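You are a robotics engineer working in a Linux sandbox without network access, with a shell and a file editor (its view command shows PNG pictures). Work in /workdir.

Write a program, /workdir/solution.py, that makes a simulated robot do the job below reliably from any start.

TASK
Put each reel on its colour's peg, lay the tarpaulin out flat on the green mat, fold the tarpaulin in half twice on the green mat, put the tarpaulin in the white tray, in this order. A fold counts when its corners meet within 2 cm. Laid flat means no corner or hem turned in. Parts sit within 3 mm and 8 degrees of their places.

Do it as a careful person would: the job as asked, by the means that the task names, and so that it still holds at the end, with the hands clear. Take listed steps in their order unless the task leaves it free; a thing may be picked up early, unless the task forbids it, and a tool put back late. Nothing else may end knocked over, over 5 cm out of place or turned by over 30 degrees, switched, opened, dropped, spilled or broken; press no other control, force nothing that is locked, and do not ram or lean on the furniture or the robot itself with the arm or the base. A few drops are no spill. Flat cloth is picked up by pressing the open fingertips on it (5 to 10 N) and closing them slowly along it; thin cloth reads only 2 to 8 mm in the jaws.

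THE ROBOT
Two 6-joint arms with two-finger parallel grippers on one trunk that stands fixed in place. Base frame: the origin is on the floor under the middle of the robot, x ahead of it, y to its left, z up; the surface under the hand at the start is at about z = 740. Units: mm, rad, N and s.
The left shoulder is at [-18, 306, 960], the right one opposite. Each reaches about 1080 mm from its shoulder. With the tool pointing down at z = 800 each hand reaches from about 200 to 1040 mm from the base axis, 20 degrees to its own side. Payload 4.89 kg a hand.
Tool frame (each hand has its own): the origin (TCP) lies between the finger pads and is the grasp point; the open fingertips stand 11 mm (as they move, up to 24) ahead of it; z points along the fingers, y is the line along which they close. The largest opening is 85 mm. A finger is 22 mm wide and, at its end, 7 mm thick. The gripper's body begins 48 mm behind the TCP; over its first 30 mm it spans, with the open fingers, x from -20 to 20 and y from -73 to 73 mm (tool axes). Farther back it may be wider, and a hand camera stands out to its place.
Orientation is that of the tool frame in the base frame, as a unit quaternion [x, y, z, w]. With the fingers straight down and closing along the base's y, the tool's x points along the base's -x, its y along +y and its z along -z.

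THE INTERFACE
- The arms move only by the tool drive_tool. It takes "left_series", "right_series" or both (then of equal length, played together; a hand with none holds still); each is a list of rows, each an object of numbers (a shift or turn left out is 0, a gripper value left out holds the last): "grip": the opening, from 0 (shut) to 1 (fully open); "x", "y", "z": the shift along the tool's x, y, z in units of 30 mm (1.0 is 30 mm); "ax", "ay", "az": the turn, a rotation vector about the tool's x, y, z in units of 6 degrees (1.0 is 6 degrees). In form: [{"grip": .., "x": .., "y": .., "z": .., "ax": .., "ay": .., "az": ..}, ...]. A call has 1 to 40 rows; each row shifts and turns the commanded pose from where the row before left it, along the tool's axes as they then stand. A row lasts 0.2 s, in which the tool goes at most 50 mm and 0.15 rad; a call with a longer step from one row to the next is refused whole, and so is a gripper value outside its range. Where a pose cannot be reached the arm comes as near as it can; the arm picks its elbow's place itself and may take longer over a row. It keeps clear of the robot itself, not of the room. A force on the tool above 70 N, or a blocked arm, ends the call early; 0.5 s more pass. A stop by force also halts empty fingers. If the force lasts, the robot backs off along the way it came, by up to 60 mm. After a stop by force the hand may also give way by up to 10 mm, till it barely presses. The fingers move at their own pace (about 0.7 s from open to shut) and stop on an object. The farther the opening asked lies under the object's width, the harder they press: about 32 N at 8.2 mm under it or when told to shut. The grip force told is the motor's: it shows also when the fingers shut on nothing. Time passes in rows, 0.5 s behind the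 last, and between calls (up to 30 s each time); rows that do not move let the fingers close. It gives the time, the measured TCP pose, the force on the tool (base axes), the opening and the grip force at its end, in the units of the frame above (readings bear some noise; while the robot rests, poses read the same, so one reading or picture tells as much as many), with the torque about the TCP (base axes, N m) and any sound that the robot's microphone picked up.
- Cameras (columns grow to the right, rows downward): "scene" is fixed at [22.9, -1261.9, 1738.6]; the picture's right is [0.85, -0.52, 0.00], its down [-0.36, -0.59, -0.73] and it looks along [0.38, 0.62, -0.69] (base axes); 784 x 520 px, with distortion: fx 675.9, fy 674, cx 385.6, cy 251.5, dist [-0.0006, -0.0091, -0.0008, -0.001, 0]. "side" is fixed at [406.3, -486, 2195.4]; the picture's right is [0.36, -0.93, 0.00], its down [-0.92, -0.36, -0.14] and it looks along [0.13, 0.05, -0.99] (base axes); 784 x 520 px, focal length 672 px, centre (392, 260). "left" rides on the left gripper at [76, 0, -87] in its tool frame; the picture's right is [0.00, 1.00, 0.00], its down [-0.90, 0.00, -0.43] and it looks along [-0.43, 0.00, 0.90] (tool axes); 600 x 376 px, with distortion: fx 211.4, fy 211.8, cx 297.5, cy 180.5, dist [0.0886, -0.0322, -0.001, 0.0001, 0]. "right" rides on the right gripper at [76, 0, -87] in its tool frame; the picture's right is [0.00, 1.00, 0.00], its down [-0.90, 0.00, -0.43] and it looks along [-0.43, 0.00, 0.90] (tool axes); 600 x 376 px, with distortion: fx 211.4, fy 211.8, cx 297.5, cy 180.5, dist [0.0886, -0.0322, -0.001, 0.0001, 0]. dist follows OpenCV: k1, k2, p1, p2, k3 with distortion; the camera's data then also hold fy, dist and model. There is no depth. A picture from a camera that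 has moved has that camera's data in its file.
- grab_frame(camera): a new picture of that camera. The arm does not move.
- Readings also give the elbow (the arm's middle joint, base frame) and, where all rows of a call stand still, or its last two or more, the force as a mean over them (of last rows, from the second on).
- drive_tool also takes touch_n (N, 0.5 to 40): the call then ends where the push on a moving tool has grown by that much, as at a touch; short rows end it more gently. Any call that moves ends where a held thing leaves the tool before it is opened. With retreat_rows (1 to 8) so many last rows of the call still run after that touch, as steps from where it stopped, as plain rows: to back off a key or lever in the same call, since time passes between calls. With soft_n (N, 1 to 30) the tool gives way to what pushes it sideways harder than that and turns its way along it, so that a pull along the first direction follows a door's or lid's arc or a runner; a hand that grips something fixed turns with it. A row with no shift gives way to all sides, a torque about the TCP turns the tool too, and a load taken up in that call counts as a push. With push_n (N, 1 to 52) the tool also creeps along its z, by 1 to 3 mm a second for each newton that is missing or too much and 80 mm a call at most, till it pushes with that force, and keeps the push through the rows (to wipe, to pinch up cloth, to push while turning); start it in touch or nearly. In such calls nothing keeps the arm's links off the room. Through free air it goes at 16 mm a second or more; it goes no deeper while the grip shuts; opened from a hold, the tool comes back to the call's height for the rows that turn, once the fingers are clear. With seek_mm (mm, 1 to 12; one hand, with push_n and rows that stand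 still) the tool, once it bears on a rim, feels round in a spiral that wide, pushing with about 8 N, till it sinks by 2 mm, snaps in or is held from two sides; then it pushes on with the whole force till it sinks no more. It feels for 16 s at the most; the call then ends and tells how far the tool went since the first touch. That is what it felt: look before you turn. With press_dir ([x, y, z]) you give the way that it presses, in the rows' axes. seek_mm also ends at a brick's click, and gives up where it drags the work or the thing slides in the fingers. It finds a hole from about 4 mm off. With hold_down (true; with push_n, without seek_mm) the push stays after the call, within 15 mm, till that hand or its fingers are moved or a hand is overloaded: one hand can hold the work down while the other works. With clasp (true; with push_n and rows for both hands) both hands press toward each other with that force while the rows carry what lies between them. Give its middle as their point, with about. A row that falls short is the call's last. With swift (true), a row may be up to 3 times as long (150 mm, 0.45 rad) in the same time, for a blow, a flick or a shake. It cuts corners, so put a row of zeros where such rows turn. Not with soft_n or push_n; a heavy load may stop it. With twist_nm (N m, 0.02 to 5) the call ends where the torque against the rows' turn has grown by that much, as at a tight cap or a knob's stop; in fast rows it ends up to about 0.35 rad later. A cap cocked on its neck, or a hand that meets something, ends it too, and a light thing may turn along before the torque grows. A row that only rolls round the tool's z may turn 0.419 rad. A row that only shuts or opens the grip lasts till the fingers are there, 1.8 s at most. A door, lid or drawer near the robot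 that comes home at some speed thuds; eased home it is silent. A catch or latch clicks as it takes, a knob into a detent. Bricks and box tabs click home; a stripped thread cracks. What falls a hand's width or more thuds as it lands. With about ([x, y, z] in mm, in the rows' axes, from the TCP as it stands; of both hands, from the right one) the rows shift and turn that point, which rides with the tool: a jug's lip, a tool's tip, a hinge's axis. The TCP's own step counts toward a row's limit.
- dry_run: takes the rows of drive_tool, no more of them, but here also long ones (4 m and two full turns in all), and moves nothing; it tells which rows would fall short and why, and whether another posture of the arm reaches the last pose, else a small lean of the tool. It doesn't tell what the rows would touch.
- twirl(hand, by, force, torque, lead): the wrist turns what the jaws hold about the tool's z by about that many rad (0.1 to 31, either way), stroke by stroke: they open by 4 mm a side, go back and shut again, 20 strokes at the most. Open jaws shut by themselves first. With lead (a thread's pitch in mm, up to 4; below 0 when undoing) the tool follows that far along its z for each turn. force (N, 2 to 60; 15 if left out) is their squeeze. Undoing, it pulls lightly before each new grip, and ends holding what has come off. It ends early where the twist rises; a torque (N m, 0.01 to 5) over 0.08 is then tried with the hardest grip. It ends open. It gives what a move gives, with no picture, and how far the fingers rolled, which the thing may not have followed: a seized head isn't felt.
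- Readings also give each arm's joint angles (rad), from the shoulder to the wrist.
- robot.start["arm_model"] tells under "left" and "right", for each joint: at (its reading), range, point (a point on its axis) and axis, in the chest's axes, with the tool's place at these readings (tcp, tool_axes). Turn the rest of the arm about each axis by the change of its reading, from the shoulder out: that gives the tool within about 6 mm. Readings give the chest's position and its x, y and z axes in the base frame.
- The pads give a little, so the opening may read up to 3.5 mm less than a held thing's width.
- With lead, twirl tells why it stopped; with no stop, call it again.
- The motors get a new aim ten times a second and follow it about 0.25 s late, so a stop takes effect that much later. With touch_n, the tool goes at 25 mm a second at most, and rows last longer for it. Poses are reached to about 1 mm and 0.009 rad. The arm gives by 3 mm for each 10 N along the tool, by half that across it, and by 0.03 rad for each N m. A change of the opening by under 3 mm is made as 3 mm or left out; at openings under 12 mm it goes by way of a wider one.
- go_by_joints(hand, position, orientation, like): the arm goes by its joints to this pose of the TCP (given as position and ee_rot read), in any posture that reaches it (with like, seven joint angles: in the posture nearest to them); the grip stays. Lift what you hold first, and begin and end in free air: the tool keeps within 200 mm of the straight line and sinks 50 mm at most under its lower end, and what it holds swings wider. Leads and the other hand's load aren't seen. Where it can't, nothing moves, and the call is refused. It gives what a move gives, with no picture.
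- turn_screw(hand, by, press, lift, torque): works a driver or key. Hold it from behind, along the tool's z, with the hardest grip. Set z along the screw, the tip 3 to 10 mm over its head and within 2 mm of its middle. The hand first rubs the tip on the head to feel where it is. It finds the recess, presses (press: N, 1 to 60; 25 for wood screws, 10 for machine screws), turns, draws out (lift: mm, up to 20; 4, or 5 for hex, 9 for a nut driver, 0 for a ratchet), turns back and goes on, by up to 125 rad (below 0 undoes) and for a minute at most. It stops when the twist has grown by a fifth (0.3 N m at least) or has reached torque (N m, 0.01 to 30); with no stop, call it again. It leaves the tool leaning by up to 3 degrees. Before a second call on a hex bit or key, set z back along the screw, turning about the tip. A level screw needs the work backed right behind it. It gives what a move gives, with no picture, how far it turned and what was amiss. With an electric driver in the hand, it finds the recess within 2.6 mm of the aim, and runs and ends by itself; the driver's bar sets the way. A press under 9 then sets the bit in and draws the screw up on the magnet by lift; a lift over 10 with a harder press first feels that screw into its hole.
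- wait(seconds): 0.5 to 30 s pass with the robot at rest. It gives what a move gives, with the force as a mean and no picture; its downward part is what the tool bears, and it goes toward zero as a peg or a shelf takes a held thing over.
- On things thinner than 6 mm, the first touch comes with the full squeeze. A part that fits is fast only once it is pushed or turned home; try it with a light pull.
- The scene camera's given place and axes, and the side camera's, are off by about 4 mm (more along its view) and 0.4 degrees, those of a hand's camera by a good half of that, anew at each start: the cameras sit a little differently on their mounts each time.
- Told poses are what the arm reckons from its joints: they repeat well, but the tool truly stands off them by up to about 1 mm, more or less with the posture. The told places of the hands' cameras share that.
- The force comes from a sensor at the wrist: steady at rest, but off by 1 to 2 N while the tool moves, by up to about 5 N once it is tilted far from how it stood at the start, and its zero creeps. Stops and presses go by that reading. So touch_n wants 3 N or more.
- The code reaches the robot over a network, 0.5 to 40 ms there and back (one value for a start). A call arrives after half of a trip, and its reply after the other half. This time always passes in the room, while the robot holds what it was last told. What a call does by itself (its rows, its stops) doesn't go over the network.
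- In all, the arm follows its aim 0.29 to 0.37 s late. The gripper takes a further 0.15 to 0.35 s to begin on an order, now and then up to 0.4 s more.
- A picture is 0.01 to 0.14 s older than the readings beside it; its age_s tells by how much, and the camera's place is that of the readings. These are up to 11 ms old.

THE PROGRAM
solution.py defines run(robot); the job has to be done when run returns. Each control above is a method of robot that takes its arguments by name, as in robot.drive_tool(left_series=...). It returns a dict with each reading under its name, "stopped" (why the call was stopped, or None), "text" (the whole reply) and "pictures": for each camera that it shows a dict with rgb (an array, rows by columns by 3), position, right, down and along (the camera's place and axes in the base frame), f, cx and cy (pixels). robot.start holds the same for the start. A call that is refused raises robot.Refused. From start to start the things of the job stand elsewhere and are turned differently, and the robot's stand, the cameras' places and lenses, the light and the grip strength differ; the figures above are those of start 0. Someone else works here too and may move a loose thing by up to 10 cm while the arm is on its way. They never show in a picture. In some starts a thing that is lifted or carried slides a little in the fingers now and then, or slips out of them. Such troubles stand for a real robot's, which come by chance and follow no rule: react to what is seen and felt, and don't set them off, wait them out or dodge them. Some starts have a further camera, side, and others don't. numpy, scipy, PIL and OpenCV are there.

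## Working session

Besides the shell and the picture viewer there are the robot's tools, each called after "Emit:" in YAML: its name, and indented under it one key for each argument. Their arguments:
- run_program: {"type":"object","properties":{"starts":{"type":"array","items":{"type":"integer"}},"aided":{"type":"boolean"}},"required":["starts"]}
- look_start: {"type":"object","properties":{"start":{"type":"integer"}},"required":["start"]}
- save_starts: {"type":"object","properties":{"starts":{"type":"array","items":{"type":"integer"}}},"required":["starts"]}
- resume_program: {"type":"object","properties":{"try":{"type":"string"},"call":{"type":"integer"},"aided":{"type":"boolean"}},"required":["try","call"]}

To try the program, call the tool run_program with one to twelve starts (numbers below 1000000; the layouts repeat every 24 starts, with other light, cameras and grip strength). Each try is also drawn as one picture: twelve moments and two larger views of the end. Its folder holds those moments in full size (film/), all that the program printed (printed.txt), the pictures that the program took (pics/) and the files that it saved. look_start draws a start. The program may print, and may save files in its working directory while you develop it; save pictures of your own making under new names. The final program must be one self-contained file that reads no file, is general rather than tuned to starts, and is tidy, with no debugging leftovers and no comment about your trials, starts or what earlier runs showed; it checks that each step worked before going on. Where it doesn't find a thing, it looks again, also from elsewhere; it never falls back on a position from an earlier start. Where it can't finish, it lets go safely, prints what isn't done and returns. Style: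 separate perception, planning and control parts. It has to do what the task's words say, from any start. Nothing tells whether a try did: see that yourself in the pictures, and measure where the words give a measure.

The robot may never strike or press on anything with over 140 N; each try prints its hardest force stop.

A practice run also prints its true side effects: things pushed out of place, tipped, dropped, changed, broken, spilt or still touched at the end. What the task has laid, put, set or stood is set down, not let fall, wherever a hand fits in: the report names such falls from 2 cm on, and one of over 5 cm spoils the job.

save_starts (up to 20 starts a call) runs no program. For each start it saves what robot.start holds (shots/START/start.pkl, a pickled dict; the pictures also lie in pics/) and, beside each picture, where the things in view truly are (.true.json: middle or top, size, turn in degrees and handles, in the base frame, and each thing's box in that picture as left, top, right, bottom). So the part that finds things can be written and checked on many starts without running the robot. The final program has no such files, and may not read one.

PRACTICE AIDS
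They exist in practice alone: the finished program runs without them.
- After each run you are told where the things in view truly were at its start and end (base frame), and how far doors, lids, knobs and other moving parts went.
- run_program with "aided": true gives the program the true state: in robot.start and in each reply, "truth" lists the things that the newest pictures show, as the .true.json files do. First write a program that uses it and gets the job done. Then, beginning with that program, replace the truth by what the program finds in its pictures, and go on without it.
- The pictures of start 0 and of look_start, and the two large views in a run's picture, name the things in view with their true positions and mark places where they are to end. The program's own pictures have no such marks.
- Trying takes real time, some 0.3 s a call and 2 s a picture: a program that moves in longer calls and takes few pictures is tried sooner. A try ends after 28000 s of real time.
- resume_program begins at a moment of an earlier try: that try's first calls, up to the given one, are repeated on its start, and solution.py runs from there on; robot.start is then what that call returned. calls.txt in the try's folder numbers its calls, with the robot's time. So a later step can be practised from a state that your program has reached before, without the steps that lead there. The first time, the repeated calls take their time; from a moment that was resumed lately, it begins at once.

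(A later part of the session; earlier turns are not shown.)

```bash
cd /workdir; mkdir -p dev; cat > dev/summ.py <<'E'
import pickle,json,glob,numpy as np,cv2
for i in range(24):
    s=pickle.load(open(f'shots/{i}/start.pkl','rb'))
    th={}
    for f in glob.glob(f'shots/{i}/pics/*.true.json'):
        for t in json.load(open(f))['things']:
            th[t['name']+('_top' if 'top' in t else '')]=t
    print('==',i,list(s['pictures']),s['left_position'],s['right_position'],s['left_ee_rot'],s['chest position'], s['pictures']['scene']['position'])
    for k,t in th.items():
        if 'spares box' in k: continue
        if 'corners' in t: 
            c=np.array(t['own_corners']); print('  ',k,t['centre'],t['own_corners'],t['top_z'],t['lies_open'],np.linalg.norm(c-np.roll(c,1,0),axis=1).round())
        else: print('  ',k,t.get('centre',t.get('top')),t.get('size'),t.get('yaw'),t.get('tilt'))
E
python3 dev/summ.py
```

```text
== 0 ['scene', 'right', 'left', 'side'] [554.7, -81.3, 1040.2] [467.6, -616.1, 991.6] [0.0, 1.0, 0.0, 0.0] [-0.0, -0.2, 960.0] [   22.9 -1261.9  1738.6]
   red strap reel [610.0, -623.0, 755.0] [29.0, 29.0, 26.0] -151.0 0
   yellow strap reel [541.0, -532.0, 755.0] [29.0, 29.0, 26.0] -167.0 0
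   green strap reel [606.0, -323.0, 755.0] [29.0, 29.0, 26.0] -153.0 0
   black strap reel [485.0, -445.0, 755.0] [29.0, 29.0, 26.0] 73.0 0
   tarpaulin [882.0, -227.0, 741.0] [[1109.0, -261.0, 745.0], [856.0, -9.0, 743.0], [664.0, -189.0, 745.0], [917.0, -445.0, 741.0]] 748.0 1.0 [266. 357. 263. 360.]
   green mat_top [636.0, -438.0, 742.0] [410.0, 330.0] -135.0 None
   white tray_top [430.0, -706.0, 745.0] [198.0, 242.0] -135.0 None
   white tray [403.0, -679.0, 758.0] [210.0, 330.0, 36.0] -135.0 0
   bearing packet [308.0, -810.0, 749.0] [56.0, 38.0, 18.0] -141.0 0
   spare servo [232.0, -733.0, 750.0] [54.0, 41.0, 20.0] -127.0 0
== 1 ['scene', 'right', 'left', 'side'] [559.4, 399.3, 987.4] [545.0, -130.9, 986.3] [0.0, 1.0, 0.0, -0.001] [-0.1, 0.1, 960.0] [1169.7 -429.6 1474.7]
   red strap reel [747.0, 151.0, 755.0] [29.0, 29.0, 26.0] 56.0 0
   yellow strap reel [865.0, 43.0, 755.0] [29.0, 29.0, 26.0] 118.0 0
   green strap reel [790.0, 273.0, 755.0] [29.0, 29.0, 26.0] -120.0 0
   black strap reel [780.0, 67.0, 755.0] [29.0, 29.0, 26.0] -90.0 0
   tarpaulin [736.0, 522.0, 741.0] [[909.0, 647.0, 710.0], [563.0, 647.0, 757.0], [560.0, 387.0, 742.0], [919.0, 401.0, 743.0]] 759.0 0.98 [248. 349. 260. 359.]
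   green mat_top [760.0, 190.0, 742.0] [410.0, 330.0] -90.0 None
   white tray_top [803.0, -145.0, 745.0] [198.0, 242.0] -90.0 None
   spare servo [682.0, -305.0, 750.0] [54.0, 41.0, 20.0] -82.0 0
   white tray [765.0, -145.0, 758.0] [210.0, 330.0, 36.0] -90.0 0
   bearing packet [790.0, -305.0, 749.0] [56.0, 38.0, 18.0] -96.0 0
== 2 ['scene', 'right', 'left', 'side'] [458.8, 456.1, 1003.8] [560.3, -10.0, 1044.1] [0.0, 1.0, 0.0, 0.0] [0.0, -0.0, 960.1] [ 978.8 -252.  1658.5]
   red strap reel [742.0, 225.0, 755.0] [29.0, 29.0, 26.0] -7.0 0
   yellow strap reel [786.0, 170.0, 755.0] [29.0, 29.0, 26.0] -126.0 0
   green strap reel [670.0, 137.0, 755.0] [29.0, 29.0, 26.0] -120.0 0
   black strap reel [819.0, 83.0, 755.0] [29.0, 29.0, 26.0] 10.0 0
   tarpaulin [671.0, 569.0, 741.0] [[862.0, 699.0, 742.0], [511.0, 699.0, 743.0], [483.0, 449.0, 741.0], [843.0, 431.0, 743.0]] 746.0 1.0 [269. 351. 252. 360.]
   green mat_top [710.0, 240.0, 742.0] [410.0, 330.0] -90.0 None
   white tray_top [753.0, -95.0, 745.0] [198.0, 242.0] -90.0 None
   white tray [715.0, -95.0, 758.0] [210.0, 330.0, 36.0] -90.0 0
   spare servo [632.0, -255.0, 750.0] [54.0, 41.0, 20.0] -82.0 0
   bearing packet [740.0, -255.0, 749.0] [56.0, 38.0, 18.0] -96.0 0
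== 3 ['scene', 'right', 'left', 'side'] [561.8, 485.6, 1067.5] [553.0, -91.1, 1061.8] [0.0, 1.0, 0.0, 0.0] [0.1, -0.2, 960.1] [ 770.5 -569.7 1454.6]
   red strap reel [677.0, 112.0, 755.0] [29.0, 29.0, 26.0] 63.0 0
   yellow strap reel [624.0, 169.0, 755.0] [29.0, 29.0, 26.0] -133.0 0
   green strap reel [589.0, 241.0, 755.0] [29.0, 29.0, 26.0] 76.0 0
   black strap reel [775.0, 117.0, 755.0] [29.0, 29.0, 26.0] 178.0 0
   tarpaulin [675.0, 570.0, 742.0] [[857.0, 699.0, 756.0], [510.0, 697.0, 743.0], [494.0, 439.0, 742.0], [854.0, 441.0, 744.0]] 764.0 1.0 [258. 347. 258. 360.]
   green mat_top [710.0, 240.0, 742.0] [410.0, 330.0] -90.0 None
   white tray_top [753.0, -95.0, 745.0] [198.0, 242.0] -90.0 None
   white tray [715.0, -95.0, 758.0] [210.0, 330.0, 36.0] -90.0 0
   spare servo [632.0, -255.0, 750.0] [54.0, 41.0, 20.0] -82.0 0
   bearing packet [740.0, -255.0, 749.0] [56.0, 38.0, 18.0] -96.0 0
== 4 ['scene', 'right', 'left', 'side'] [452.7, 476.0, 1064.4] [610.6, -76.5, 1003.6] [0.0, 1.0, 0.0, 0.0] [0.2, 0.1, 960.0] [1157.   487.2 1642.1]
   red strap reel [800.0, 205.0, 755.0] [29.0, 29.0, 26.0] 14.0 0
   yellow strap reel [726.0, 212.0, 755.0] [29.0, 29.0, 26.0] -153.0 0
   green strap reel [841.0, 105.0, 755.0] [29.0, 29.0, 26.0] 78.0 0
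   black strap reel [631.0, 281.0, 755.0] [29.0, 29.0, 26.0] 128.0 0
   tarpaulin [714.0, 602.0, 741.0] [[901.0, 741.0, 738.0], [541.0, 741.0, 739.0], [532.0, 471.0, 744.0], [893.0, 472.0, 743.0]] 745.0 1.0 [269. 360. 270. 361.]
   green mat_top [710.0, 290.0, 742.0] [410.0, 330.0] -90.0 None
   white tray_top [753.0, -45.0, 745.0] [198.0, 242.0] -90.0 None
   white tray [715.0, -45.0, 758.0] [210.0, 330.0, 36.0] -90.0 0
   spare servo [632.0, -205.0, 750.0] [54.0, 41.0, 20.0] -82.0 0
   bearing packet [740.0, -205.0, 749.0] [56.0, 38.0, 18.0] -96.0 0
== 5 ['scene', 'right', 'left', 'side'] [441.6, 472.4, 1025.3] [558.7, 45.9, 977.8] [0.0, 1.0, 0.0, 0.0] [0.2, 0.0, 959.9] [1065.7 -250.7 1545.6]
   red strap reel [605.0, 229.0, 755.0] [29.0, 29.0, 26.0] 138.0 0
   yellow strap reel [571.0, 157.0, 755.0] [29.0, 29.0, 26.0] -148.0 0
   green strap reel [695.0, 210.0, 755.0] [29.0, 29.0, 26.0] -138.0 0
   black strap reel [743.0, 138.0, 755.0] [29.0, 29.0, 26.0] 52.0 0
   tarpaulin [664.0, 613.0, 741.0] [[843.0, 749.0, 758.0], [490.0, 748.0, 739.0], [485.0, 478.0, 744.0], [846.0, 488.0, 742.0]] 758.0 1.0 [262. 354. 270. 361.]
   green mat_top [660.0, 290.0, 742.0] [410.0, 330.0] -90.0 None
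   white tray_top [703.0, -45.0, 745.0] [198.0, 242.0] -90.0 None
   white tray [665.0, -45.0, 758.0] [210.0, 330.0, 36.0] -90.0 0
   spare servo [582.0, -205.0, 750.0] [54.0, 41.0, 20.0] -82.0 0
   bearing packet [690.0, -205.0, 749.0] [56.0, 38.0, 18.0] -96.0 0
== 6 ['scene', 'right', 'left', 'side'] [487.5, 477.9, 1027.6] [560.9, -12.4, 1021.4] [0.0, 1.0, 0.0, 0.0] [-0.1, -0.2, 960.0] [1088.  -230.7 1640.8]
   red strap reel [785.0, 91.0, 755.0] [29.0, 29.0, 26.0] -55.0 0
   yellow strap reel [732.0, 235.0, 755.0] [29.0, 29.0, 26.0] -132.0 0
   green strap reel [707.0, 154.0, 755.0] [29.0, 29.0, 26.0] -127.0 0
   black strap reel [874.0, 143.0, 755.0] [29.0, 29.0, 26.0] -52.0 0
   tarpaulin [765.0, 554.0, 741.0] [[952.0, 693.0, 736.0], [592.0, 693.0, 737.0], [583.0, 423.0, 744.0], [944.0, 424.0, 743.0]] 745.0 1.0 [269. 360. 270. 361.]
   green mat_top [760.0, 240.0, 742.0] [410.0, 330.0] -90.0 None
   white tray_top [803.0, -95.0, 745.0] [198.0, 242.0] -90.0 None
   white tray [765.0, -95.0, 758.0] [210.0, 330.0, 36.0] -90.0 0
   spare servo [682.0, -255.0, 750.0] [54.0, 41.0, 20.0] -82.0 0
   bearing packet [790.0, -255.0, 749.0] [56.0, 38.0, 18.0] -96.0 0
== 7 ['scene', 'right', 'left', 'side'] [481.3, 431.7, 981.4] [549.9, -109.3, 1076.6] [0.0, 1.0, 0.0, 0.0] [-0.1, -0.0, 960.0] [1029.6 -574.6 1404.1]
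   red strap reel [814.0, 46.0, 755.0] [29.0, 29.0, 26.0] 126.0 0
   yellow strap reel [698.0, 188.0, 755.0] [29.0, 29.0, 26.0] 93.0 0
   green strap reel [709.0, 120.0, 755.0] [29.0, 29.0, 26.0] 126.0 0
   black strap reel [641.0, 100.0, 755.0] [29.0, 29.0, 26.0] -12.0 0
   tarpaulin [796.0, 516.0, 741.0] [[959.0, 640.0, 723.0], [620.0, 648.0, 740.0], [621.0, 378.0, 744.0], [980.0, 396.0, 741.0]] 754.0 1.0 [246. 340. 270. 359.]
   green mat_top [760.0, 190.0, 742.0] [410.0, 330.0] -90.0 None
   white tray_top [803.0, -145.0, 745.0] [198.0, 242.0] -90.0 None
   white tray [765.0, -145.0, 758.0] [210.0, 330.0, 36.0] -90.0 0
   spare servo [682.0, -305.0, 750.0] [54.0, 41.0, 20.0] -82.0 0
== 8 ['scene', 'right', 'left', 'side'] [564.8, 346.3, 1015.8] [550.7, -105.9, 1080.7] [0.0, 1.0, 0.0, 0.002] [0.0, 0.2, 959.8] [ 181.6 -649.3 1382.3]
   red strap reel [565.0, 50.0, 755.0] [29.0, 29.0, 26.0] -35.0 0
   yellow strap reel [624.0, 30.0, 755.0] [29.0, 29.0, 26.0] 26.0 0
   green strap reel [508.0, 64.0, 755.0] [29.0, 29.0, 26.0] -41.0 0
   black strap reel [523.0, 129.0, 755.0] [29.0, 29.0, 26.0] -4.0 0
   tarpaulin [512.0, 474.0, 741.0] [[688.0, 596.0, 727.0], [359.0, 597.0, 713.0], [326.0, 350.0, 738.0], [687.0, 342.0, 744.0]] 758.0 0.98 [255. 329. 250. 361.]
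   green mat_top [560.0, 140.0, 742.0] [410.0, 330.0] -90.0 None
   white tray_top [603.0, -195.0, 745.0] [198.0, 242.0] -90.0 None
   white tray [565.0, -195.0, 758.0] [210.0, 330.0, 36.0] -90.0 0
   bearing packet [590.0, -355.0, 749.0] [56.0, 38.0, 18.0] -96.0 0
   spare servo [483.0, -354.0, 750.0] [54.0, 41.0, 20.0] -82.0 0
== 9 ['scene', 'right', 'left', 'side'] [634.7, 371.1, 1083.9] [550.3, -107.1, 1011.9] [0.0, 1.0, 0.002, 0.0] [-0.1, -0.0, 960.0] [ 1.1724e+03 -1.5000e+00  1.6658e+03]
   red strap reel [661.0, 23.0, 755.0] [29.0, 29.0, 26.0] -153.0 0
   yellow strap reel [770.0, 134.0, 755.0] [29.0, 29.0, 26.0] 167.0 0
   green strap reel [615.0, 103.0, 755.0] [29.0, 29.0, 26.0] 127.0 0
   black strap reel [768.0, -3.0, 755.0] [29.0, 29.0, 26.0] 47.0 0
   tarpaulin [662.0, 459.0, 741.0] [[853.0, 591.0, 736.0], [494.0, 596.0, 734.0], [476.0, 336.0, 740.0], [836.0, 325.0, 743.0]] 745.0 1.0 [267. 359. 261. 360.]
   green mat_top [710.0, 140.0, 742.0] [410.0, 330.0] -90.0 None
   white tray_top [753.0, -195.0, 745.0] [198.0, 242.0] -90.0 None
   white tray [715.0, -195.0, 758.0] [210.0, 330.0, 36.0] -90.0 0
   spare servo [632.0, -355.0, 750.0] [54.0, 41.0, 20.0] -82.0 0
   bearing packet [740.0, -355.0, 749.0] [56.0, 38.0, 18.0] -96.0 0
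== 10 ['scene', 'right', 'left', 'side'] [571.2, 490.8, 1078.5] [560.0, -25.0, 1073.4] [-0.001, 1.0, -0.001, -0.001] [-0.1, -0.1, 960.1] [1035.4 -427.2 1536.5]
   red strap reel [689.0, 93.0, 755.0] [29.0, 29.0, 26.0] 13.0 0
   yellow strap reel [779.0, 223.0, 755.0] [29.0, 29.0, 26.0] -94.0 0
   green strap reel [794.0, 128.0, 755.0] [29.0, 29.0, 26.0] 144.0 0
   black strap reel [714.0, 148.0, 755.0] [29.0, 29.0, 26.0] -67.0 0
   tarpaulin [719.0, 521.0, 741.0] [[893.0, 642.0, 715.0], [558.0, 648.0, 764.0], [538.0, 392.0, 745.0], [899.0, 396.0, 743.0]] 764.0 0.98 [248. 339. 257. 361.]
   green mat_top [710.0, 190.0, 742.0] [410.0, 330.0] -90.0 None
   white tray_top [753.0, -145.0, 745.0] [198.0, 242.0] -90.0 None
   white tray [715.0, -145.0, 758.0] [210.0, 330.0, 36.0] -90.0 0
   spare servo [632.0, -305.0, 750.0] [54.0, 41.0, 20.0] -82.0 0
== 11 ['scene', 'right', 'left', 'side'] [630.8, 498.9, 1009.0] [558.9, -41.6, 1024.1] [0.0, 1.0, 0.0, 0.0] [0.0, -0.0, 960.3] [1181.9 -259.  1597.6]
   red strap reel [861.0, 227.0, 755.0] [29.0, 29.0, 26.0] 114.0 0
   yellow strap reel [831.0, 55.0, 755.0] [29.0, 29.0, 26.0] -160.0 0
   green strap reel [770.0, 235.0, 755.0] [29.0, 29.0, 26.0] -39.0 0
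   black strap reel [821.0, 147.0, 755.0] [29.0, 29.0, 26.0] 113.0 0
   tarpaulin [860.0, 553.0, 741.0] [[1050.0, 689.0, 740.0], [690.0, 696.0, 736.0], [675.0, 426.0, 744.0], [1036.0, 419.0, 741.0]] 745.0 1.0 [270. 360. 271. 361.]
   green mat_top [810.0, 240.0, 742.0] [410.0, 330.0] -90.0 None
   white tray_top [853.0, -95.0, 745.0] [198.0, 242.0] -90.0 None
   white tray [815.0, -95.0, 758.0] [210.0, 330.0, 36.0] -90.0 0
   spare servo [732.0, -255.0, 750.0] [54.0, 41.0, 20.0] -82.0 0
   bearing packet [840.0, -255.0, 749.0] [56.0, 38.0, 18.0] -96.0 0
== 12 ['scene', 'right', 'left', 'side'] [442.9, 407.1, 1012.4] [557.4, -60.3, 1008.8] [0.0, 1.0, 0.0, 0.0] [0.0, -0.1, 960.0] [1099.5 -821.2 1547.9]
   red strap reel [735.0, 169.0, 755.0] [29.0, 29.0, 26.0] 51.0 0
   yellow strap reel [609.0, 237.0, 755.0] [29.0, 29.0, 26.0] 33.0 0
   green strap reel [682.0, 66.0, 755.0] [29.0, 29.0, 26.0] -76.0 0
   black strap reel [787.0, 250.0, 755.0] [29.0, 29.0, 26.0] -178.0 0
   tarpaulin [662.0, 552.0, 741.0] [[811.0, 699.0, 718.0], [475.0, 661.0, 724.0], [504.0, 394.0, 742.0], [860.0, 456.0, 742.0]] 748.0 1.0 [249. 338. 269. 361.]
   green mat_top [710.0, 240.0, 742.0] [410.0, 330.0] -90.0 None
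   white tray_top [753.0, -95.0, 745.0] [198.0, 242.0] -90.0 None
   white tray [715.0, -95.0, 758.0] [210.0, 330.0, 36.0] -90.0 0
   spare servo [632.0, -255.0, 750.0] [54.0, 41.0, 20.0] -82.0 0
   bearing packet [740.0, -255.0, 749.0] [56.0, 38.0, 18.0] -96.0 0
== 13 ['scene', 'right', 'left', 'side'] [503.8, 473.4, 1020.9] [558.0, -46.3, 1021.8] [-0.003, 1.0, 0.0, 0.001] [0.2, 0.1, 960.0] [ 979.8 -623.  1859.3]
   red strap reel [660.0, 205.0, 755.0] [29.0, 29.0, 26.0] 90.0 0
   yellow strap reel [652.0, 109.0, 755.0] [29.0, 29.0, 26.0] -106.0 0
   green strap reel [771.0, 179.0, 755.0] [29.0, 29.0, 26.0] -19.0 0
   black strap reel [606.0, 184.0, 755.0] [29.0, 29.0, 26.0] 129.0 0
   tarpaulin [683.0, 506.0, 741.0] [[875.0, 639.0, 739.0], [516.0, 649.0, 744.0], [497.0, 382.0, 744.0], [857.0, 369.0, 741.0]] 746.0 1.0 [271. 359. 268. 360.]
   green mat_top [660.0, 190.0, 742.0] [410.0, 330.0] -90.0 None
   white tray_top [703.0, -145.0, 745.0] [198.0, 242.0] -90.0 None
   white tray [665.0, -145.0, 758.0] [210.0, 330.0, 36.0] -90.0 0
   spare servo [582.0, -305.0, 750.0] [54.0, 41.0, 20.0] -82.0 0
   bearing packet [690.0, -305.0, 749.0] [56.0, 38.0, 18.0] -96.0 0
== 14 ['scene', 'right', 'left', 'side'] [479.7, 363.8, 1025.8] [557.6, -58.3, 1061.4] [0.0, 1.0, 0.0, 0.0] [0.0, 0.2, 960.1] [ 969.  -493.6 1461.3]
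   red strap reel [715.0, -22.0, 755.0] [29.0, 29.0, 26.0] -157.0 0
   yellow strap reel [448.0, 1.0, 755.0] [29.0, 29.0, 26.0] 14.0 0
   green strap reel [564.0, 137.0, 755.0] [29.0, 29.0, 26.0] -129.0 0
   black strap reel [570.0, 60.0, 755.0] [29.0, 29.0, 26.0] -123.0 0
   tarpaulin [517.0, 470.0, 741.0] [[692.0, 598.0, 719.0], [354.0, 599.0, 764.0], [335.0, 341.0, 741.0], [695.0, 341.0, 744.0]] 764.0 1.0 [258. 341. 260. 360.]
   green mat_top [560.0, 140.0, 742.0] [410.0, 330.0] -90.0 None
   white tray_top [603.0, -195.0, 745.0] [198.0, 242.0] -90.0 None
   white tray [565.0, -195.0, 758.0] [210.0, 330.0, 36.0] -90.0 0
   bearing packet [590.0, -355.0, 749.0] [56.0, 38.0, 18.0] -96.0 0
   spare servo [482.0, -355.0, 750.0] [54.0, 41.0, 20.0] -82.0 0
== 15 ['scene', 'right', 'left', 'side'] [618.2, 451.7, 978.0] [561.0, -20.5, 1078.2] [0.0, 1.0, 0.0, 0.0] [0.1, 0.1, 960.1] [1159.8 -745.6 1614.4]
   red strap reel [836.0, 151.0, 755.0] [29.0, 29.0, 26.0] -28.0 0
   yellow strap reel [623.0, 167.0, 755.0] [29.0, 29.0, 26.0] -74.0 0
   green strap reel [830.0, 97.0, 755.0] [29.0, 29.0, 26.0] 173.0 0
   black strap reel [626.0, 89.0, 755.0] [29.0, 29.0, 26.0] 114.0 0
   tarpaulin [727.0, 562.0, 741.0] [[910.0, 693.0, 727.0], [557.0, 699.0, 739.0], [545.0, 437.0, 745.0], [905.0, 431.0, 741.0]] 745.0 1.0 [262. 353. 262. 360.]
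   green mat_top [710.0, 240.0, 742.0] [410.0, 330.0] -90.0 None
   white tray_top [753.0, -95.0, 745.0] [198.0, 242.0] -90.0 None
   white tray [715.0, -95.0, 758.0] [210.0, 330.0, 36.0] -90.0 0
   spare servo [632.0, -255.0, 750.0] [54.0, 41.0, 20.0] -82.0 0
   bearing packet [740.0, -255.0, 749.0] [56.0, 38.0, 18.0] -96.0 0
== 16 ['scene', 'right', 'left', 'side'] [569.0, 316.6, 975.5] [544.0, -135.9, 1017.1] [0.0, 1.0, 0.0, 0.0] [-0.0, 0.1, 960.0] [ 785.5 -668.  1422.2]
   red strap reel [829.0, 114.0, 755.0] [29.0, 29.0, 26.0] 149.0 0
   yellow strap reel [649.0, -10.0, 755.0] [29.0, 29.0, 26.0] -109.0 0
   green strap reel [747.0, -5.0, 755.0] [29.0, 29.0, 26.0] 124.0 0
   black strap reel [575.0, 95.0, 755.0] [29.0, 29.0, 26.0] -16.0 0
   tarpaulin [711.0, 473.0, 742.0] [[890.0, 599.0, 762.0], [541.0, 599.0, 761.0], [530.0, 343.0, 745.0], [891.0, 347.0, 743.0]] 764.0 0.99 [253. 349. 257. 361.]
   green mat_top [710.0, 140.0, 742.0] [410.0, 330.0] -90.0 None
   white tray_top [753.0, -195.0, 745.0] [198.0, 242.0] -90.0 None
   white tray [715.0, -195.0, 758.0] [210.0, 330.0, 36.0] -90.0 0
   spare servo [632.0, -355.0, 750.0] [54.0, 41.0, 20.0] -82.0 0
   bearing packet [740.0, -355.0, 749.0] [56.0, 38.0, 18.0] -96.0 0
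== 17 ['scene', 'right', 'left', 'side'] [485.2, 429.8, 999.2] [560.9, 0.3, 1061.8] [0.0, 1.0, 0.0, -0.001] [0.1, 0.0, 959.9] [1012.1  622.6 1641. ]
   red strap reel [600.0, 162.0, 755.0] [29.0, 29.0, 26.0] 170.0 0
   yellow strap reel [698.0, 241.0, 755.0] [29.0, 29.0, 26.0] 16.0 0
   green strap reel [717.0, 327.0, 755.0] [29.0, 29.0, 26.0] 137.0 0
   black strap reel [621.0, 108.0, 755.0] [29.0, 29.0, 26.0] 75.0 0
   tarpaulin [681.0, 608.0, 741.0] [[861.0, 749.0, 755.0], [505.0, 743.0, 737.0], [503.0, 473.0, 744.0], [863.0, 484.0, 741.0]] 755.0 1.0 [265. 357. 270. 360.]
   green mat_top [660.0, 290.0, 742.0] [410.0, 330.0] -90.0 None
   white tray_top [703.0, -45.0, 745.0] [198.0, 242.0] -90.0 None
   white tray [665.0, -45.0, 758.0] [210.0, 330.0, 36.0] -90.0 0
   spare servo [582.0, -205.0, 750.0] [54.0, 41.0, 20.0] -82.0 0
   bearing packet [690.0, -205.0, 749.0] [56.0, 38.0, 18.0] -96.0 0
== 18 ['scene', 'right', 'left', 'side'] [555.3, 293.6, 1040.9] [575.4, -142.8, 1017.8] [0.0, 1.0, 0.0, 0.0] [0.0, -0.1, 960.0] [ 803.4 -655.5 1441.3]
   red strap reel [677.0, 11.0, 755.0] [29.0, 29.0, 26.0] -164.0 0
   yellow strap reel [828.0, 92.0, 755.0] [29.0, 29.0, 26.0] -38.0 0
   green strap reel [839.0, -38.0, 755.0] [29.0, 29.0, 26.0] -46.0 0
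   black strap reel [705.0, 187.0, 755.0] [29.0, 29.0, 26.0] -73.0 0
   tarpaulin [768.0, 454.0, 741.0] [[971.0, 567.0, 741.0], [628.0, 599.0, 763.0], [570.0, 350.0, 744.0], [927.0, 301.0, 741.0]] 763.0 1.0 [270. 345. 256. 360.]
   green mat_top [710.0, 140.0, 742.0] [410.0, 330.0] -90.0 None
   white tray_top [753.0, -195.0, 745.0] [198.0, 242.0] -90.0 None
   white tray [715.0, -195.0, 758.0] [210.0, 330.0, 36.0] -90.0 0
   spare servo [632.0, -355.0, 750.0] [54.0, 41.0, 20.0] -82.0 0
   bearing packet [740.0, -355.0, 749.0] [56.0, 38.0, 18.0] -96.0 0
== 19 ['scene', 'right', 'left', 'side'] [426.9, 363.4, 1038.5] [558.0, -54.2, 1069.3] [0.0, 1.0, 0.001, 0.001] [-0.1, -0.1, 960.1] [ 989.4 -804.4 1683.8]
   red strap reel [573.0, 73.0, 755.0] [29.0, 29.0, 26.0] 102.0 0
   yellow strap reel [522.0, 12.0, 755.0] [29.0, 29.0, 26.0] -11.0 0
   green strap reel [492.0, 238.0, 755.0] [29.0, 29.0, 26.0] -25.0 0
   black strap reel [655.0, 44.0, 755.0] [29.0, 29.0, 26.0] -24.0 0
   tarpaulin [563.0, 463.0, 741.0] [[750.0, 596.0, 731.0], [396.0, 599.0, 744.0], [381.0, 337.0, 745.0], [739.0, 331.0, 743.0]] 750.0 1.0 [265. 354. 262. 358.]
   green mat_top [560.0, 140.0, 742.0] [410.0, 330.0] -90.0 None
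   white tray_top [603.0, -195.0, 745.0] [198.0, 242.0] -90.0 None
   white tray [565.0, -195.0, 758.0] [210.0, 330.0, 36.0] -90.0 0
   bearing packet [590.0, -355.0, 749.0] [56.0, 38.0, 18.0] -96.0 0
   spare servo [482.0, -355.0, 750.0] [54.0, 41.0, 20.0] -82.0 0
== 20 ['scene', 'right', 'left', 'side'] [547.7, 463.2, 997.5] [558.7, -44.1, 1067.1] [0.0, 1.0, 0.0, 0.0] [0.0, -0.2, 959.8] [1159.9  234.  1680.4]
   red strap reel [701.0, 168.0, 755.0] [29.0, 29.0, 26.0] 59.0 0
   yellow strap reel [672.0, 110.0, 755.0] [29.0, 29.0, 26.0] 88.0 0
   green strap reel [632.0, 25.0, 755.0] [29.0, 29.0, 26.0] -102.0 0
   black strap reel [768.0, 143.0, 755.0] [29.0, 29.0, 26.0] 90.0 0
   tarpaulin [707.0, 522.0, 741.0] [[892.0, 649.0, 748.0], [544.0, 646.0, 714.0], [522.0, 398.0, 744.0], [883.0, 390.0, 743.0]] 754.0 1.0 [259. 350. 251. 361.]
   green mat_top [710.0, 190.0, 742.0] [410.0, 330.0] -90.0 None
   white tray_top [753.0, -145.0, 745.0] [198.0, 242.0] -90.0 None
   white tray [715.0, -145.0, 758.0] [210.0, 330.0, 36.0] -90.0 0
   spare servo [632.0, -305.0, 750.0] [54.0, 41.0, 20.0] -82.0 0
   bearing packet [740.0, -305.0, 749.0] [56.0, 38.0, 18.0] -96.0 0
== 21 ['scene', 'right', 'left', 'side'] [433.9, 353.9, 1051.8] [558.2, -57.1, 1032.8] [0.0, 1.0, 0.0, 0.0] [0.1, 0.1, 959.9] [1044.6 -325.2 1610.5]
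   red strap reel [685.0, 157.0, 755.0] [29.0, 29.0, 26.0] 100.0 0
   yellow strap reel [770.0, 88.0, 755.0] [29.0, 29.0, 26.0] 55.0 0
   green strap reel [631.0, 41.0, 755.0] [29.0, 29.0, 26.0] 151.0 0
   black strap reel [597.0, 253.0, 755.0] [29.0, 29.0, 26.0] -154.0 0
   tarpaulin [658.0, 505.0, 741.0] [[846.0, 643.0, 735.0], [486.0, 645.0, 735.0], [476.0, 376.0, 735.0], [836.0, 374.0, 743.0]] 744.0 1.0 [269. 360. 269. 360.]
   green mat_top [710.0, 190.0, 742.0] [410.0, 330.0] -90.0 None
   white tray_top [753.0, -145.0, 745.0] [198.0, 242.0] -90.0 None
   white tray [715.0, -145.0, 758.0] [210.0, 330.0, 36.0] -90.0 0
   spare servo [632.0, -305.0, 750.0] [54.0, 41.0, 20.0] -82.0 0
   bearing packet [740.0, -305.0, 749.0] [56.0, 38.0, 18.0] -96.0 0
== 22 ['scene', 'right', 'left', 'side'] [479.8, 446.9, 991.0] [646.1, -107.4, 995.0] [0.0, 1.0, 0.0, 0.0] [0.1, -0.2, 960.0] [1069.7 -170.9 1651.5]
   red strap reel [743.0, 178.0, 755.0] [29.0, 29.0, 26.0] 76.0 0
   yellow strap reel [728.0, 97.0, 755.0] [29.0, 29.0, 26.0] 140.0 0
   green strap reel [783.0, 64.0, 755.0] [29.0, 29.0, 26.0] -169.0 0
   black strap reel [654.0, 146.0, 755.0] [29.0, 29.0, 26.0] 61.0 0
   tarpaulin [685.0, 523.0, 741.0] [[866.0, 649.0, 760.0], [516.0, 649.0, 720.0], [506.0, 390.0, 746.0], [864.0, 396.0, 741.0]] 766.0 0.99 [254. 352. 260. 358.]
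   green mat_top [660.0, 190.0, 742.0] [410.0, 330.0] -90.0 None
   white tray_top [703.0, -145.0, 745.0] [198.0, 242.0] -90.0 None
   white tray [665.0, -145.0, 758.0] [210.0, 330.0, 36.0] -90.0 0
   bearing packet [690.0, -305.0, 749.0] [56.0, 38.0, 18.0] -96.0 0
   spare servo [582.0, -305.0, 750.0] [54.0, 41.0, 20.0] -82.0 0
== 23 ['scene', 'right', 'left', 'side'] [593.0, 431.6, 1025.7] [559.5, -32.8, 1055.3] [0.0, 1.0, 0.0, 0.0] [-0.1, -0.1, 960.0] [1270.7 -331.3 1476.6]
   red strap reel [778.0, 66.0, 755.0] [29.0, 29.0, 26.0] -133.0 0
   yellow strap reel [866.0, 92.0, 755.0] [29.0, 29.0, 26.0] 13.0 0
   green strap reel [810.0, 181.0, 755.0] [29.0, 29.0, 26.0] 76.0 0
   black strap reel [829.0, 263.0, 755.0] [29.0, 29.0, 26.0] 41.0 0
   tarpaulin [824.0, 571.0, 741.0] [[1013.0, 699.0, 754.0], [662.0, 697.0, 740.0], [637.0, 450.0, 744.0], [998.0, 434.0, 742.0]] 756.0 1.0 [266. 351. 248. 361.]
   green mat_top [810.0, 240.0, 742.0] [410.0, 330.0] -90.0 None
   white tray_top [853.0, -95.0, 745.0] [198.0, 242.0] -90.0 None
   white tray [815.0, -95.0, 758.0] [210.0, 330.0, 36.0] -90.0 0
   spare servo [732.0, -255.0, 750.0] [54.0, 41.0, 20.0] -82.0 0
```

```bash
cd /workdir; cat > dev/mont.py <<'E'
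import pickle,cv2,numpy as np
for cam in ['scene','side']:
  for b in range(2):
    ims=[]
    for i in range(b*12,b*12+12):
        s=pickle.load(open(f'shots/{i}/start.pkl','rb'))
        im=s['pictures'][cam]['rgb'][:,:,::-1].copy() if cam in s['pictures'] else np.zeros((520,784,3),np.uint8)
        im=cv2.resize(im,(588,390),interpolation=cv2.INTER_AREA)
        cv2.putText(im,str(i),(5,25),0,0.9,(0,255,255),2)
        ims.append(im)
    cv2.imwrite(f'dev/m_{cam}{b}.jpg',np.vstack([np.hstack(ims[r*3:r*3+3]) for r in range(4)]),[1,90])
E
python3 dev/mont.py
```

```text
(no output)
```

View /workdir/dev/m_scene0.jpg

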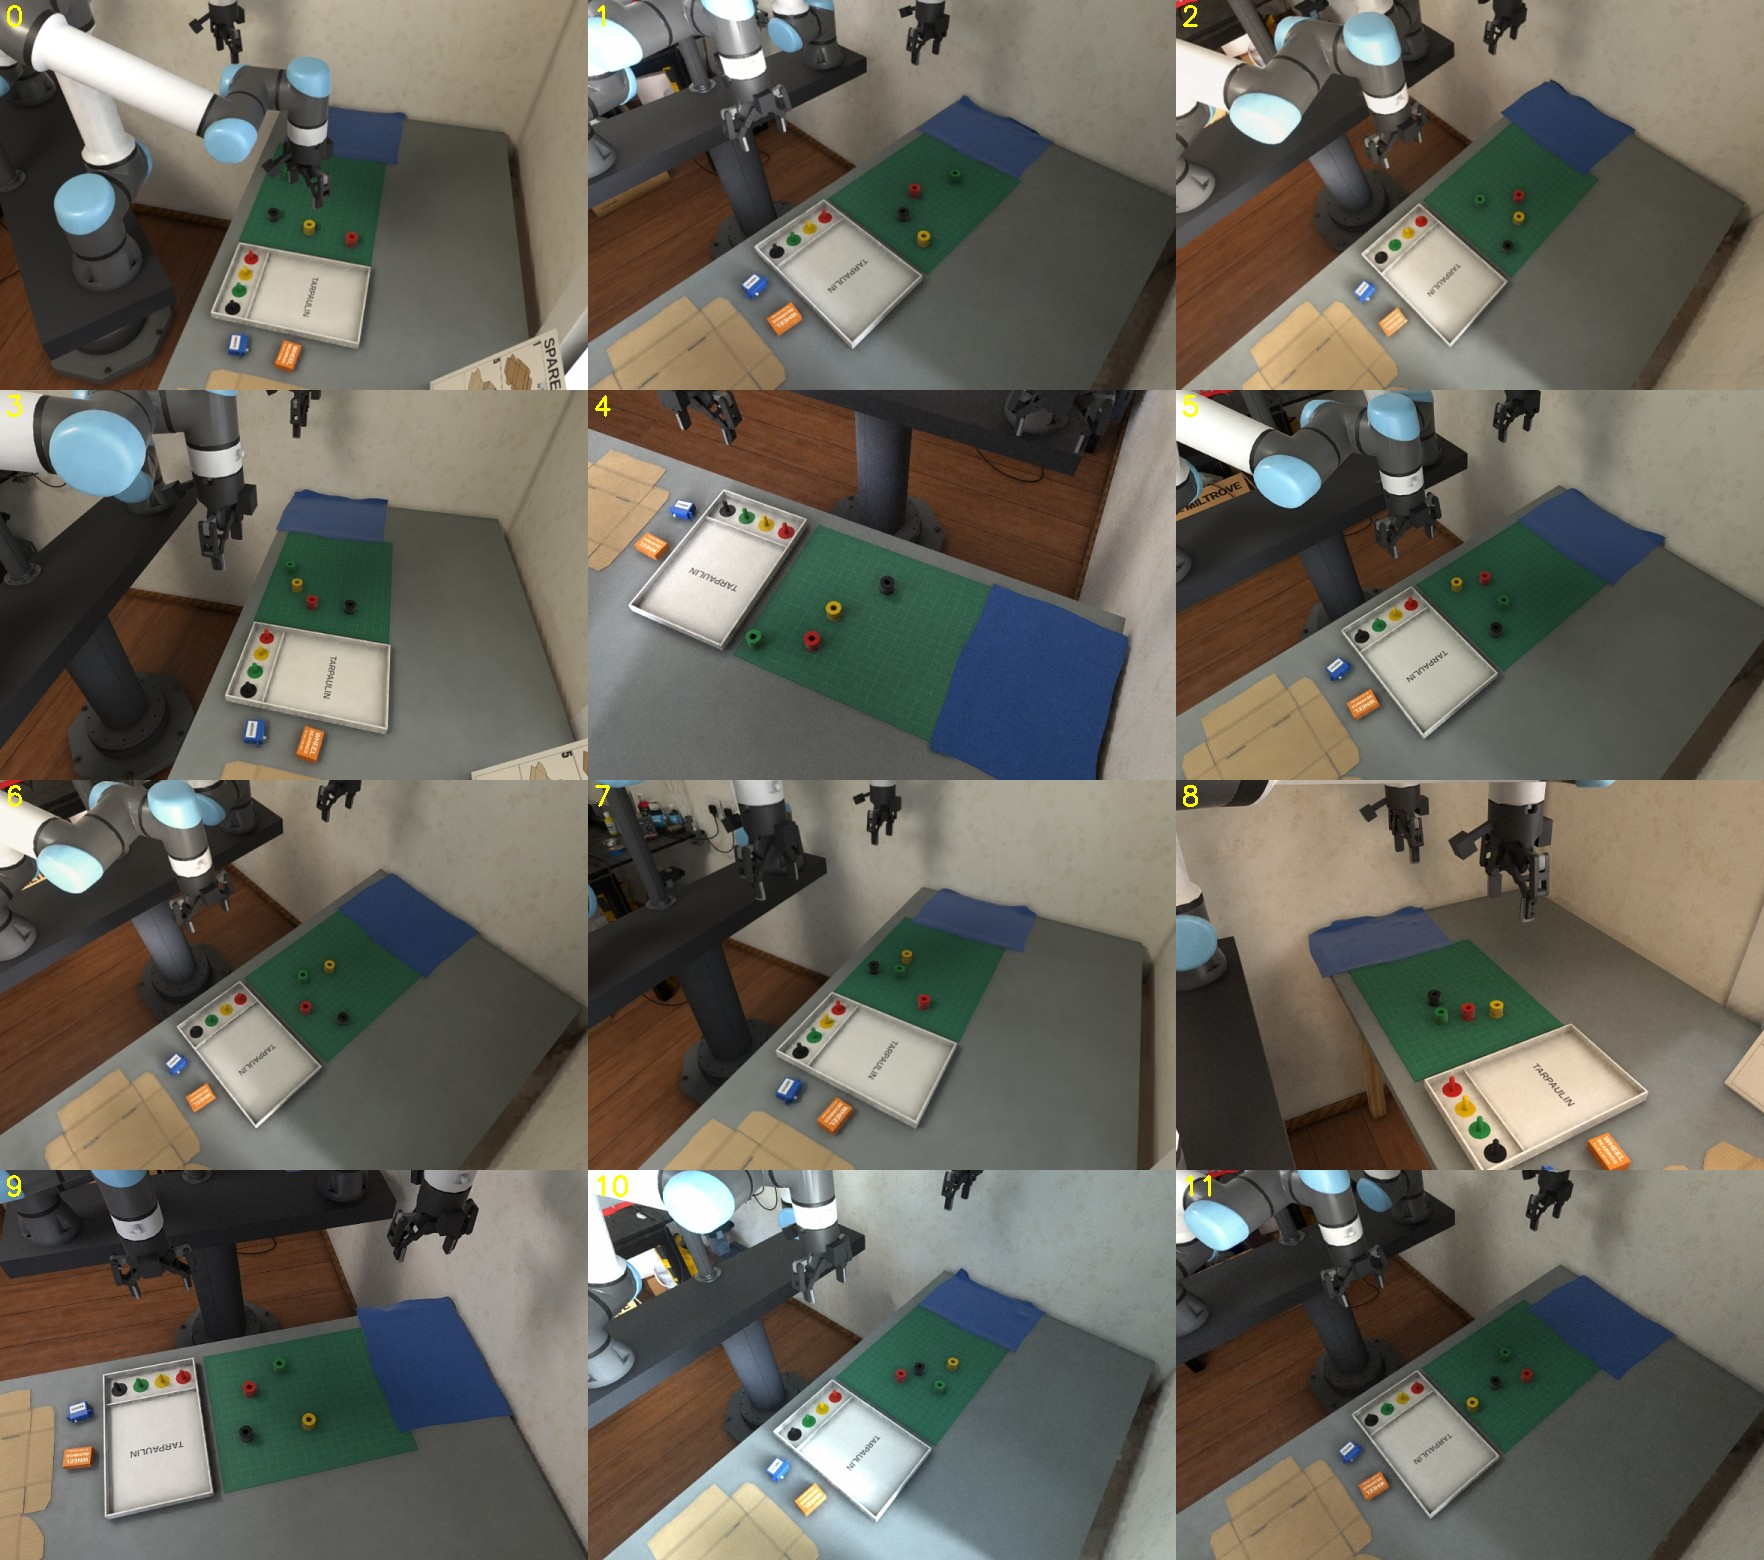

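View /workdir/dev/m_side0.jpg

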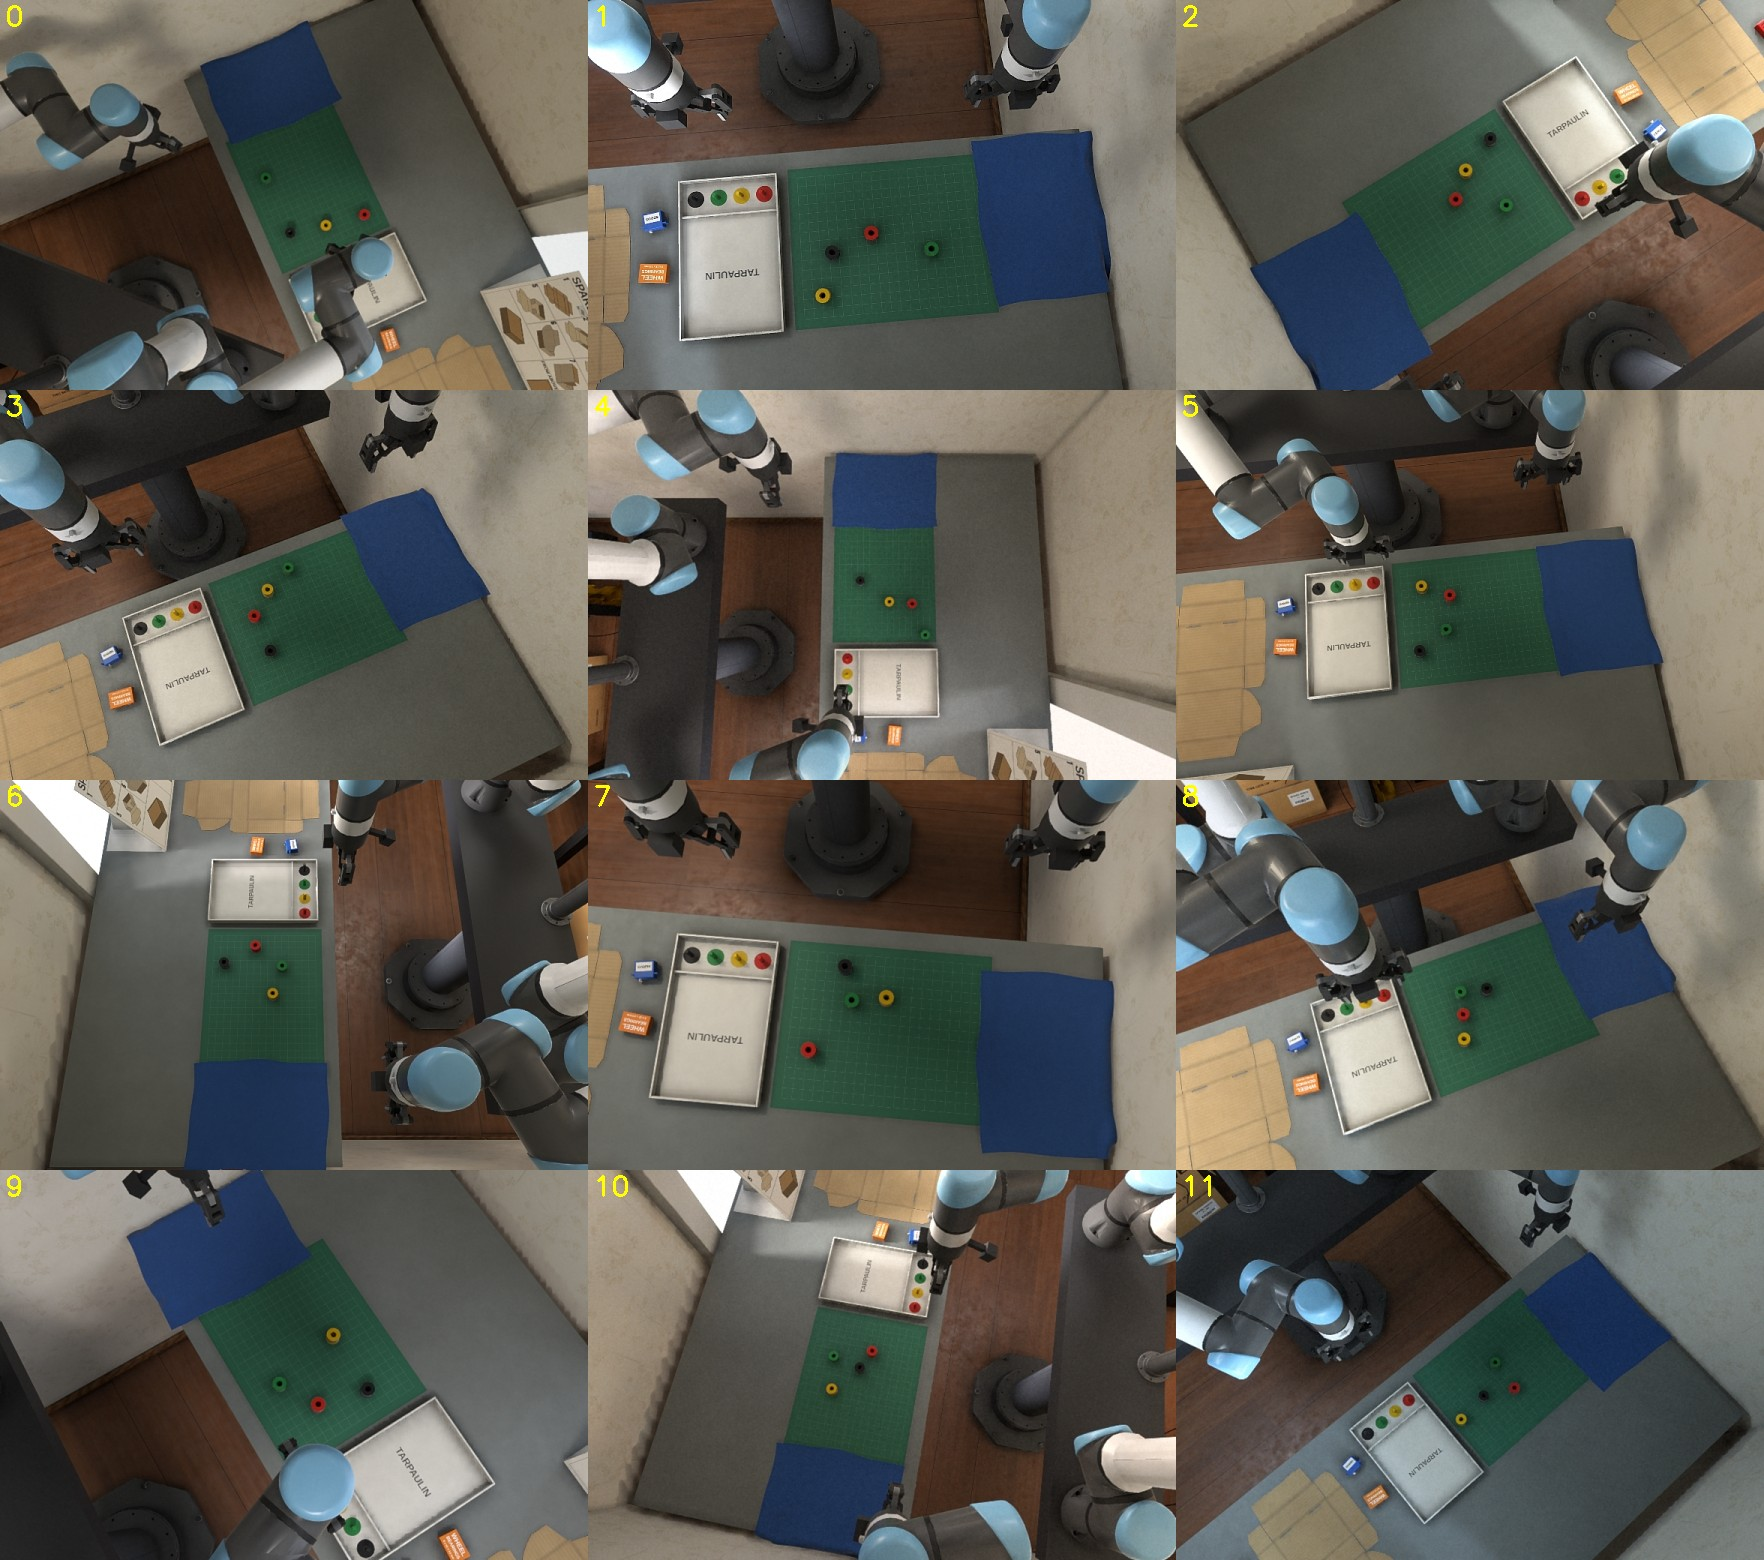

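```bash
cd /workdir; which gcc g++ cc; cat > dev/lib0.py <<'E'
import math, time, json, pickle
import numpy as np
import cv2
from scipy.spatial.transform import Rotation as Rot

UP = np.array([0.0, 0.0, 1.0])

def unit(v):
    v = np.asarray(v, float)
    return v / np.linalg.norm(v)

def heading(a):
    return np.array([math.cos(a), math.sin(a), 0.0])

def tool_axes(yaw, lean=0.0):
    """Fingers down; the camera is behind (seen along yaw); lean>0 tips the fingertips toward yaw."""
    f = heading(yaw)
    z = -UP * math.cos(lean) + f * math.sin(lean)
    y = np.cross(UP, f)
    return np.column_stack([np.cross(y, z), y, z])

class Hand:
    def __init__(s, bot, name):
        s.bot, s.name = bot, name
    def _r(s, k): return s.bot.state[f'{s.name}_{k}']
    @property
    def p(s): return np.array(s._r('position'), float)
    @property
    def R(s): return Rot.from_quat(s._r('ee_rot')).as_matrix()
    @property
    def F(s): return np.array(s._r('force'), float)
    @property
    def opening(s): return s._r('opening')
    @property
    def q(s): return np.array(s._r('joint angles'), float)

def rows_through(p, R, way, step=40.0, turn=0.12):
    rows = []
    for p1, R1 in way:
        p1 = np.asarray(p1, float)
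        rv = Rot.from_matrix(R.T @ R1).as_rotvec()
        n = max(1, math.ceil(np.linalg.norm(p1 - p) / step), math.ceil(np.linalg.norm(rv) / turn))
        d = (p1 - p) / n
        for i in range(n):
            loc = R.T @ d / 30.0
            a = rv / n / math.radians(6)
            rows.append(dict(x=float(loc[0]), y=float(loc[1]), z=float(loc[2]), ax=float(a[0]), ay=float(a[1]), az=float(a[2])))
            R = R @ Rot.from_rotvec(rv / n).as_matrix()
        p = p1
    return rows

class Bot:
    def __init__(s, robot):
        s.robot = robot
        s.state = dict(robot.start)
        s.left, s.right = Hand(s, 'left'), Hand(s, 'right')
        s.n = 0
    def drive(s, series, **kw):
        n = max(len(v) for v in series.values())
        for i in range(0, n, 40):
            a = {f'{k}_series': v[i:i+40] for k, v in series.items()}
            t = time.time()
            r = s.robot.drive_tool(**a, **kw)
            s.state.update(r)
            print(f'  [drive {len(list(a.values())[0])} rows {kw} real {time.time()-t:.1f}s clock {r["clock"]}] stopped={r["stopped"]} pics={list(r.get("pictures",{}))}',
                  *[(k, r[k+'_position'], r[k+'_force'], r[k+'_opening']) for k in series])
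            if r['stopped']: break
        return r
    def move(s, h, p, R=None, grip=None, step=40.0, turn=0.12, **kw):
        return s.path(h, [(p, h.R if R is None else R)], grip, step, turn, **kw)
    def path(s, h, way, grip=None, step=40.0, turn=0.12, **kw):
        rows = rows_through(h.p, h.R, way, step, turn)
        if grip is not None: rows[0]['grip'] = grip
        return s.drive({h.name: rows}, **kw)
    def grab(s, cam, tag=''):
        t = time.time()
        r = s.robot.grab_frame(camera=cam)
        s.state.update(r)
        pic = r['pictures'][cam]
        s.n += 1
        print(f'  [grab {cam} {tag} real {time.time()-t:.1f}s]')
        return pic
    def thing(s, name):
        return [t for t in s.state['truth'] if t['name'] == name]
E
cat > dev/e1.py <<'E'
def run(robot):
    b = Bot(robot)
    print(robot.start['truth'])
    L, Rr = b.left, b.right
    M = np.array([710, 290, 742.])
    r = b.move(Rr, [500, -400, 1000], tool_axes(0))
    print(r['text'], list(r))
    r = b.move(L, [590, -45, 860], tool_axes(0))
    b.grab('left')
    r = b.move(L, [590, -45, 810], tool_axes(0))
    b.grab('left')
    r = b.move(L, [630, -45, 830], tool_axes(0, -0.4))
    b.grab('left')
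    r = b.move(L, [590, -45, 810], tool_axes(-1.0))
    b.grab('left')
    r = b.move(L, [726, 212, 810], tool_axes(0))
    b.grab('left')
    r = b.move(L, [726, 212, 760], tool_axes(0))
    b.grab('left')
    r = b.move(L, [726, 290, 960], tool_axes(0, -0.4))
    r = robot.grab_frame(camera='left')
    print(r['text'], list(r), r.get('truth'))
    b.grab('scene')
    r = robot.dry_run(left_series=[dict(x=-12.0)])
    print(r)
E
cat dev/lib0.py dev/e1.py > solution.py
```

```text
which: no gcc in (/usr/local/sbin:/usr/local/bin:/usr/sbin:/usr/bin:/sbin:/bin)
which: no g++ in (/usr/local/sbin:/usr/local/bin:/usr/sbin:/usr/bin:/sbin:/bin)
which: no cc in (/usr/local/sbin:/usr/local/bin:/usr/sbin:/usr/bin:/sbin:/bin)
```

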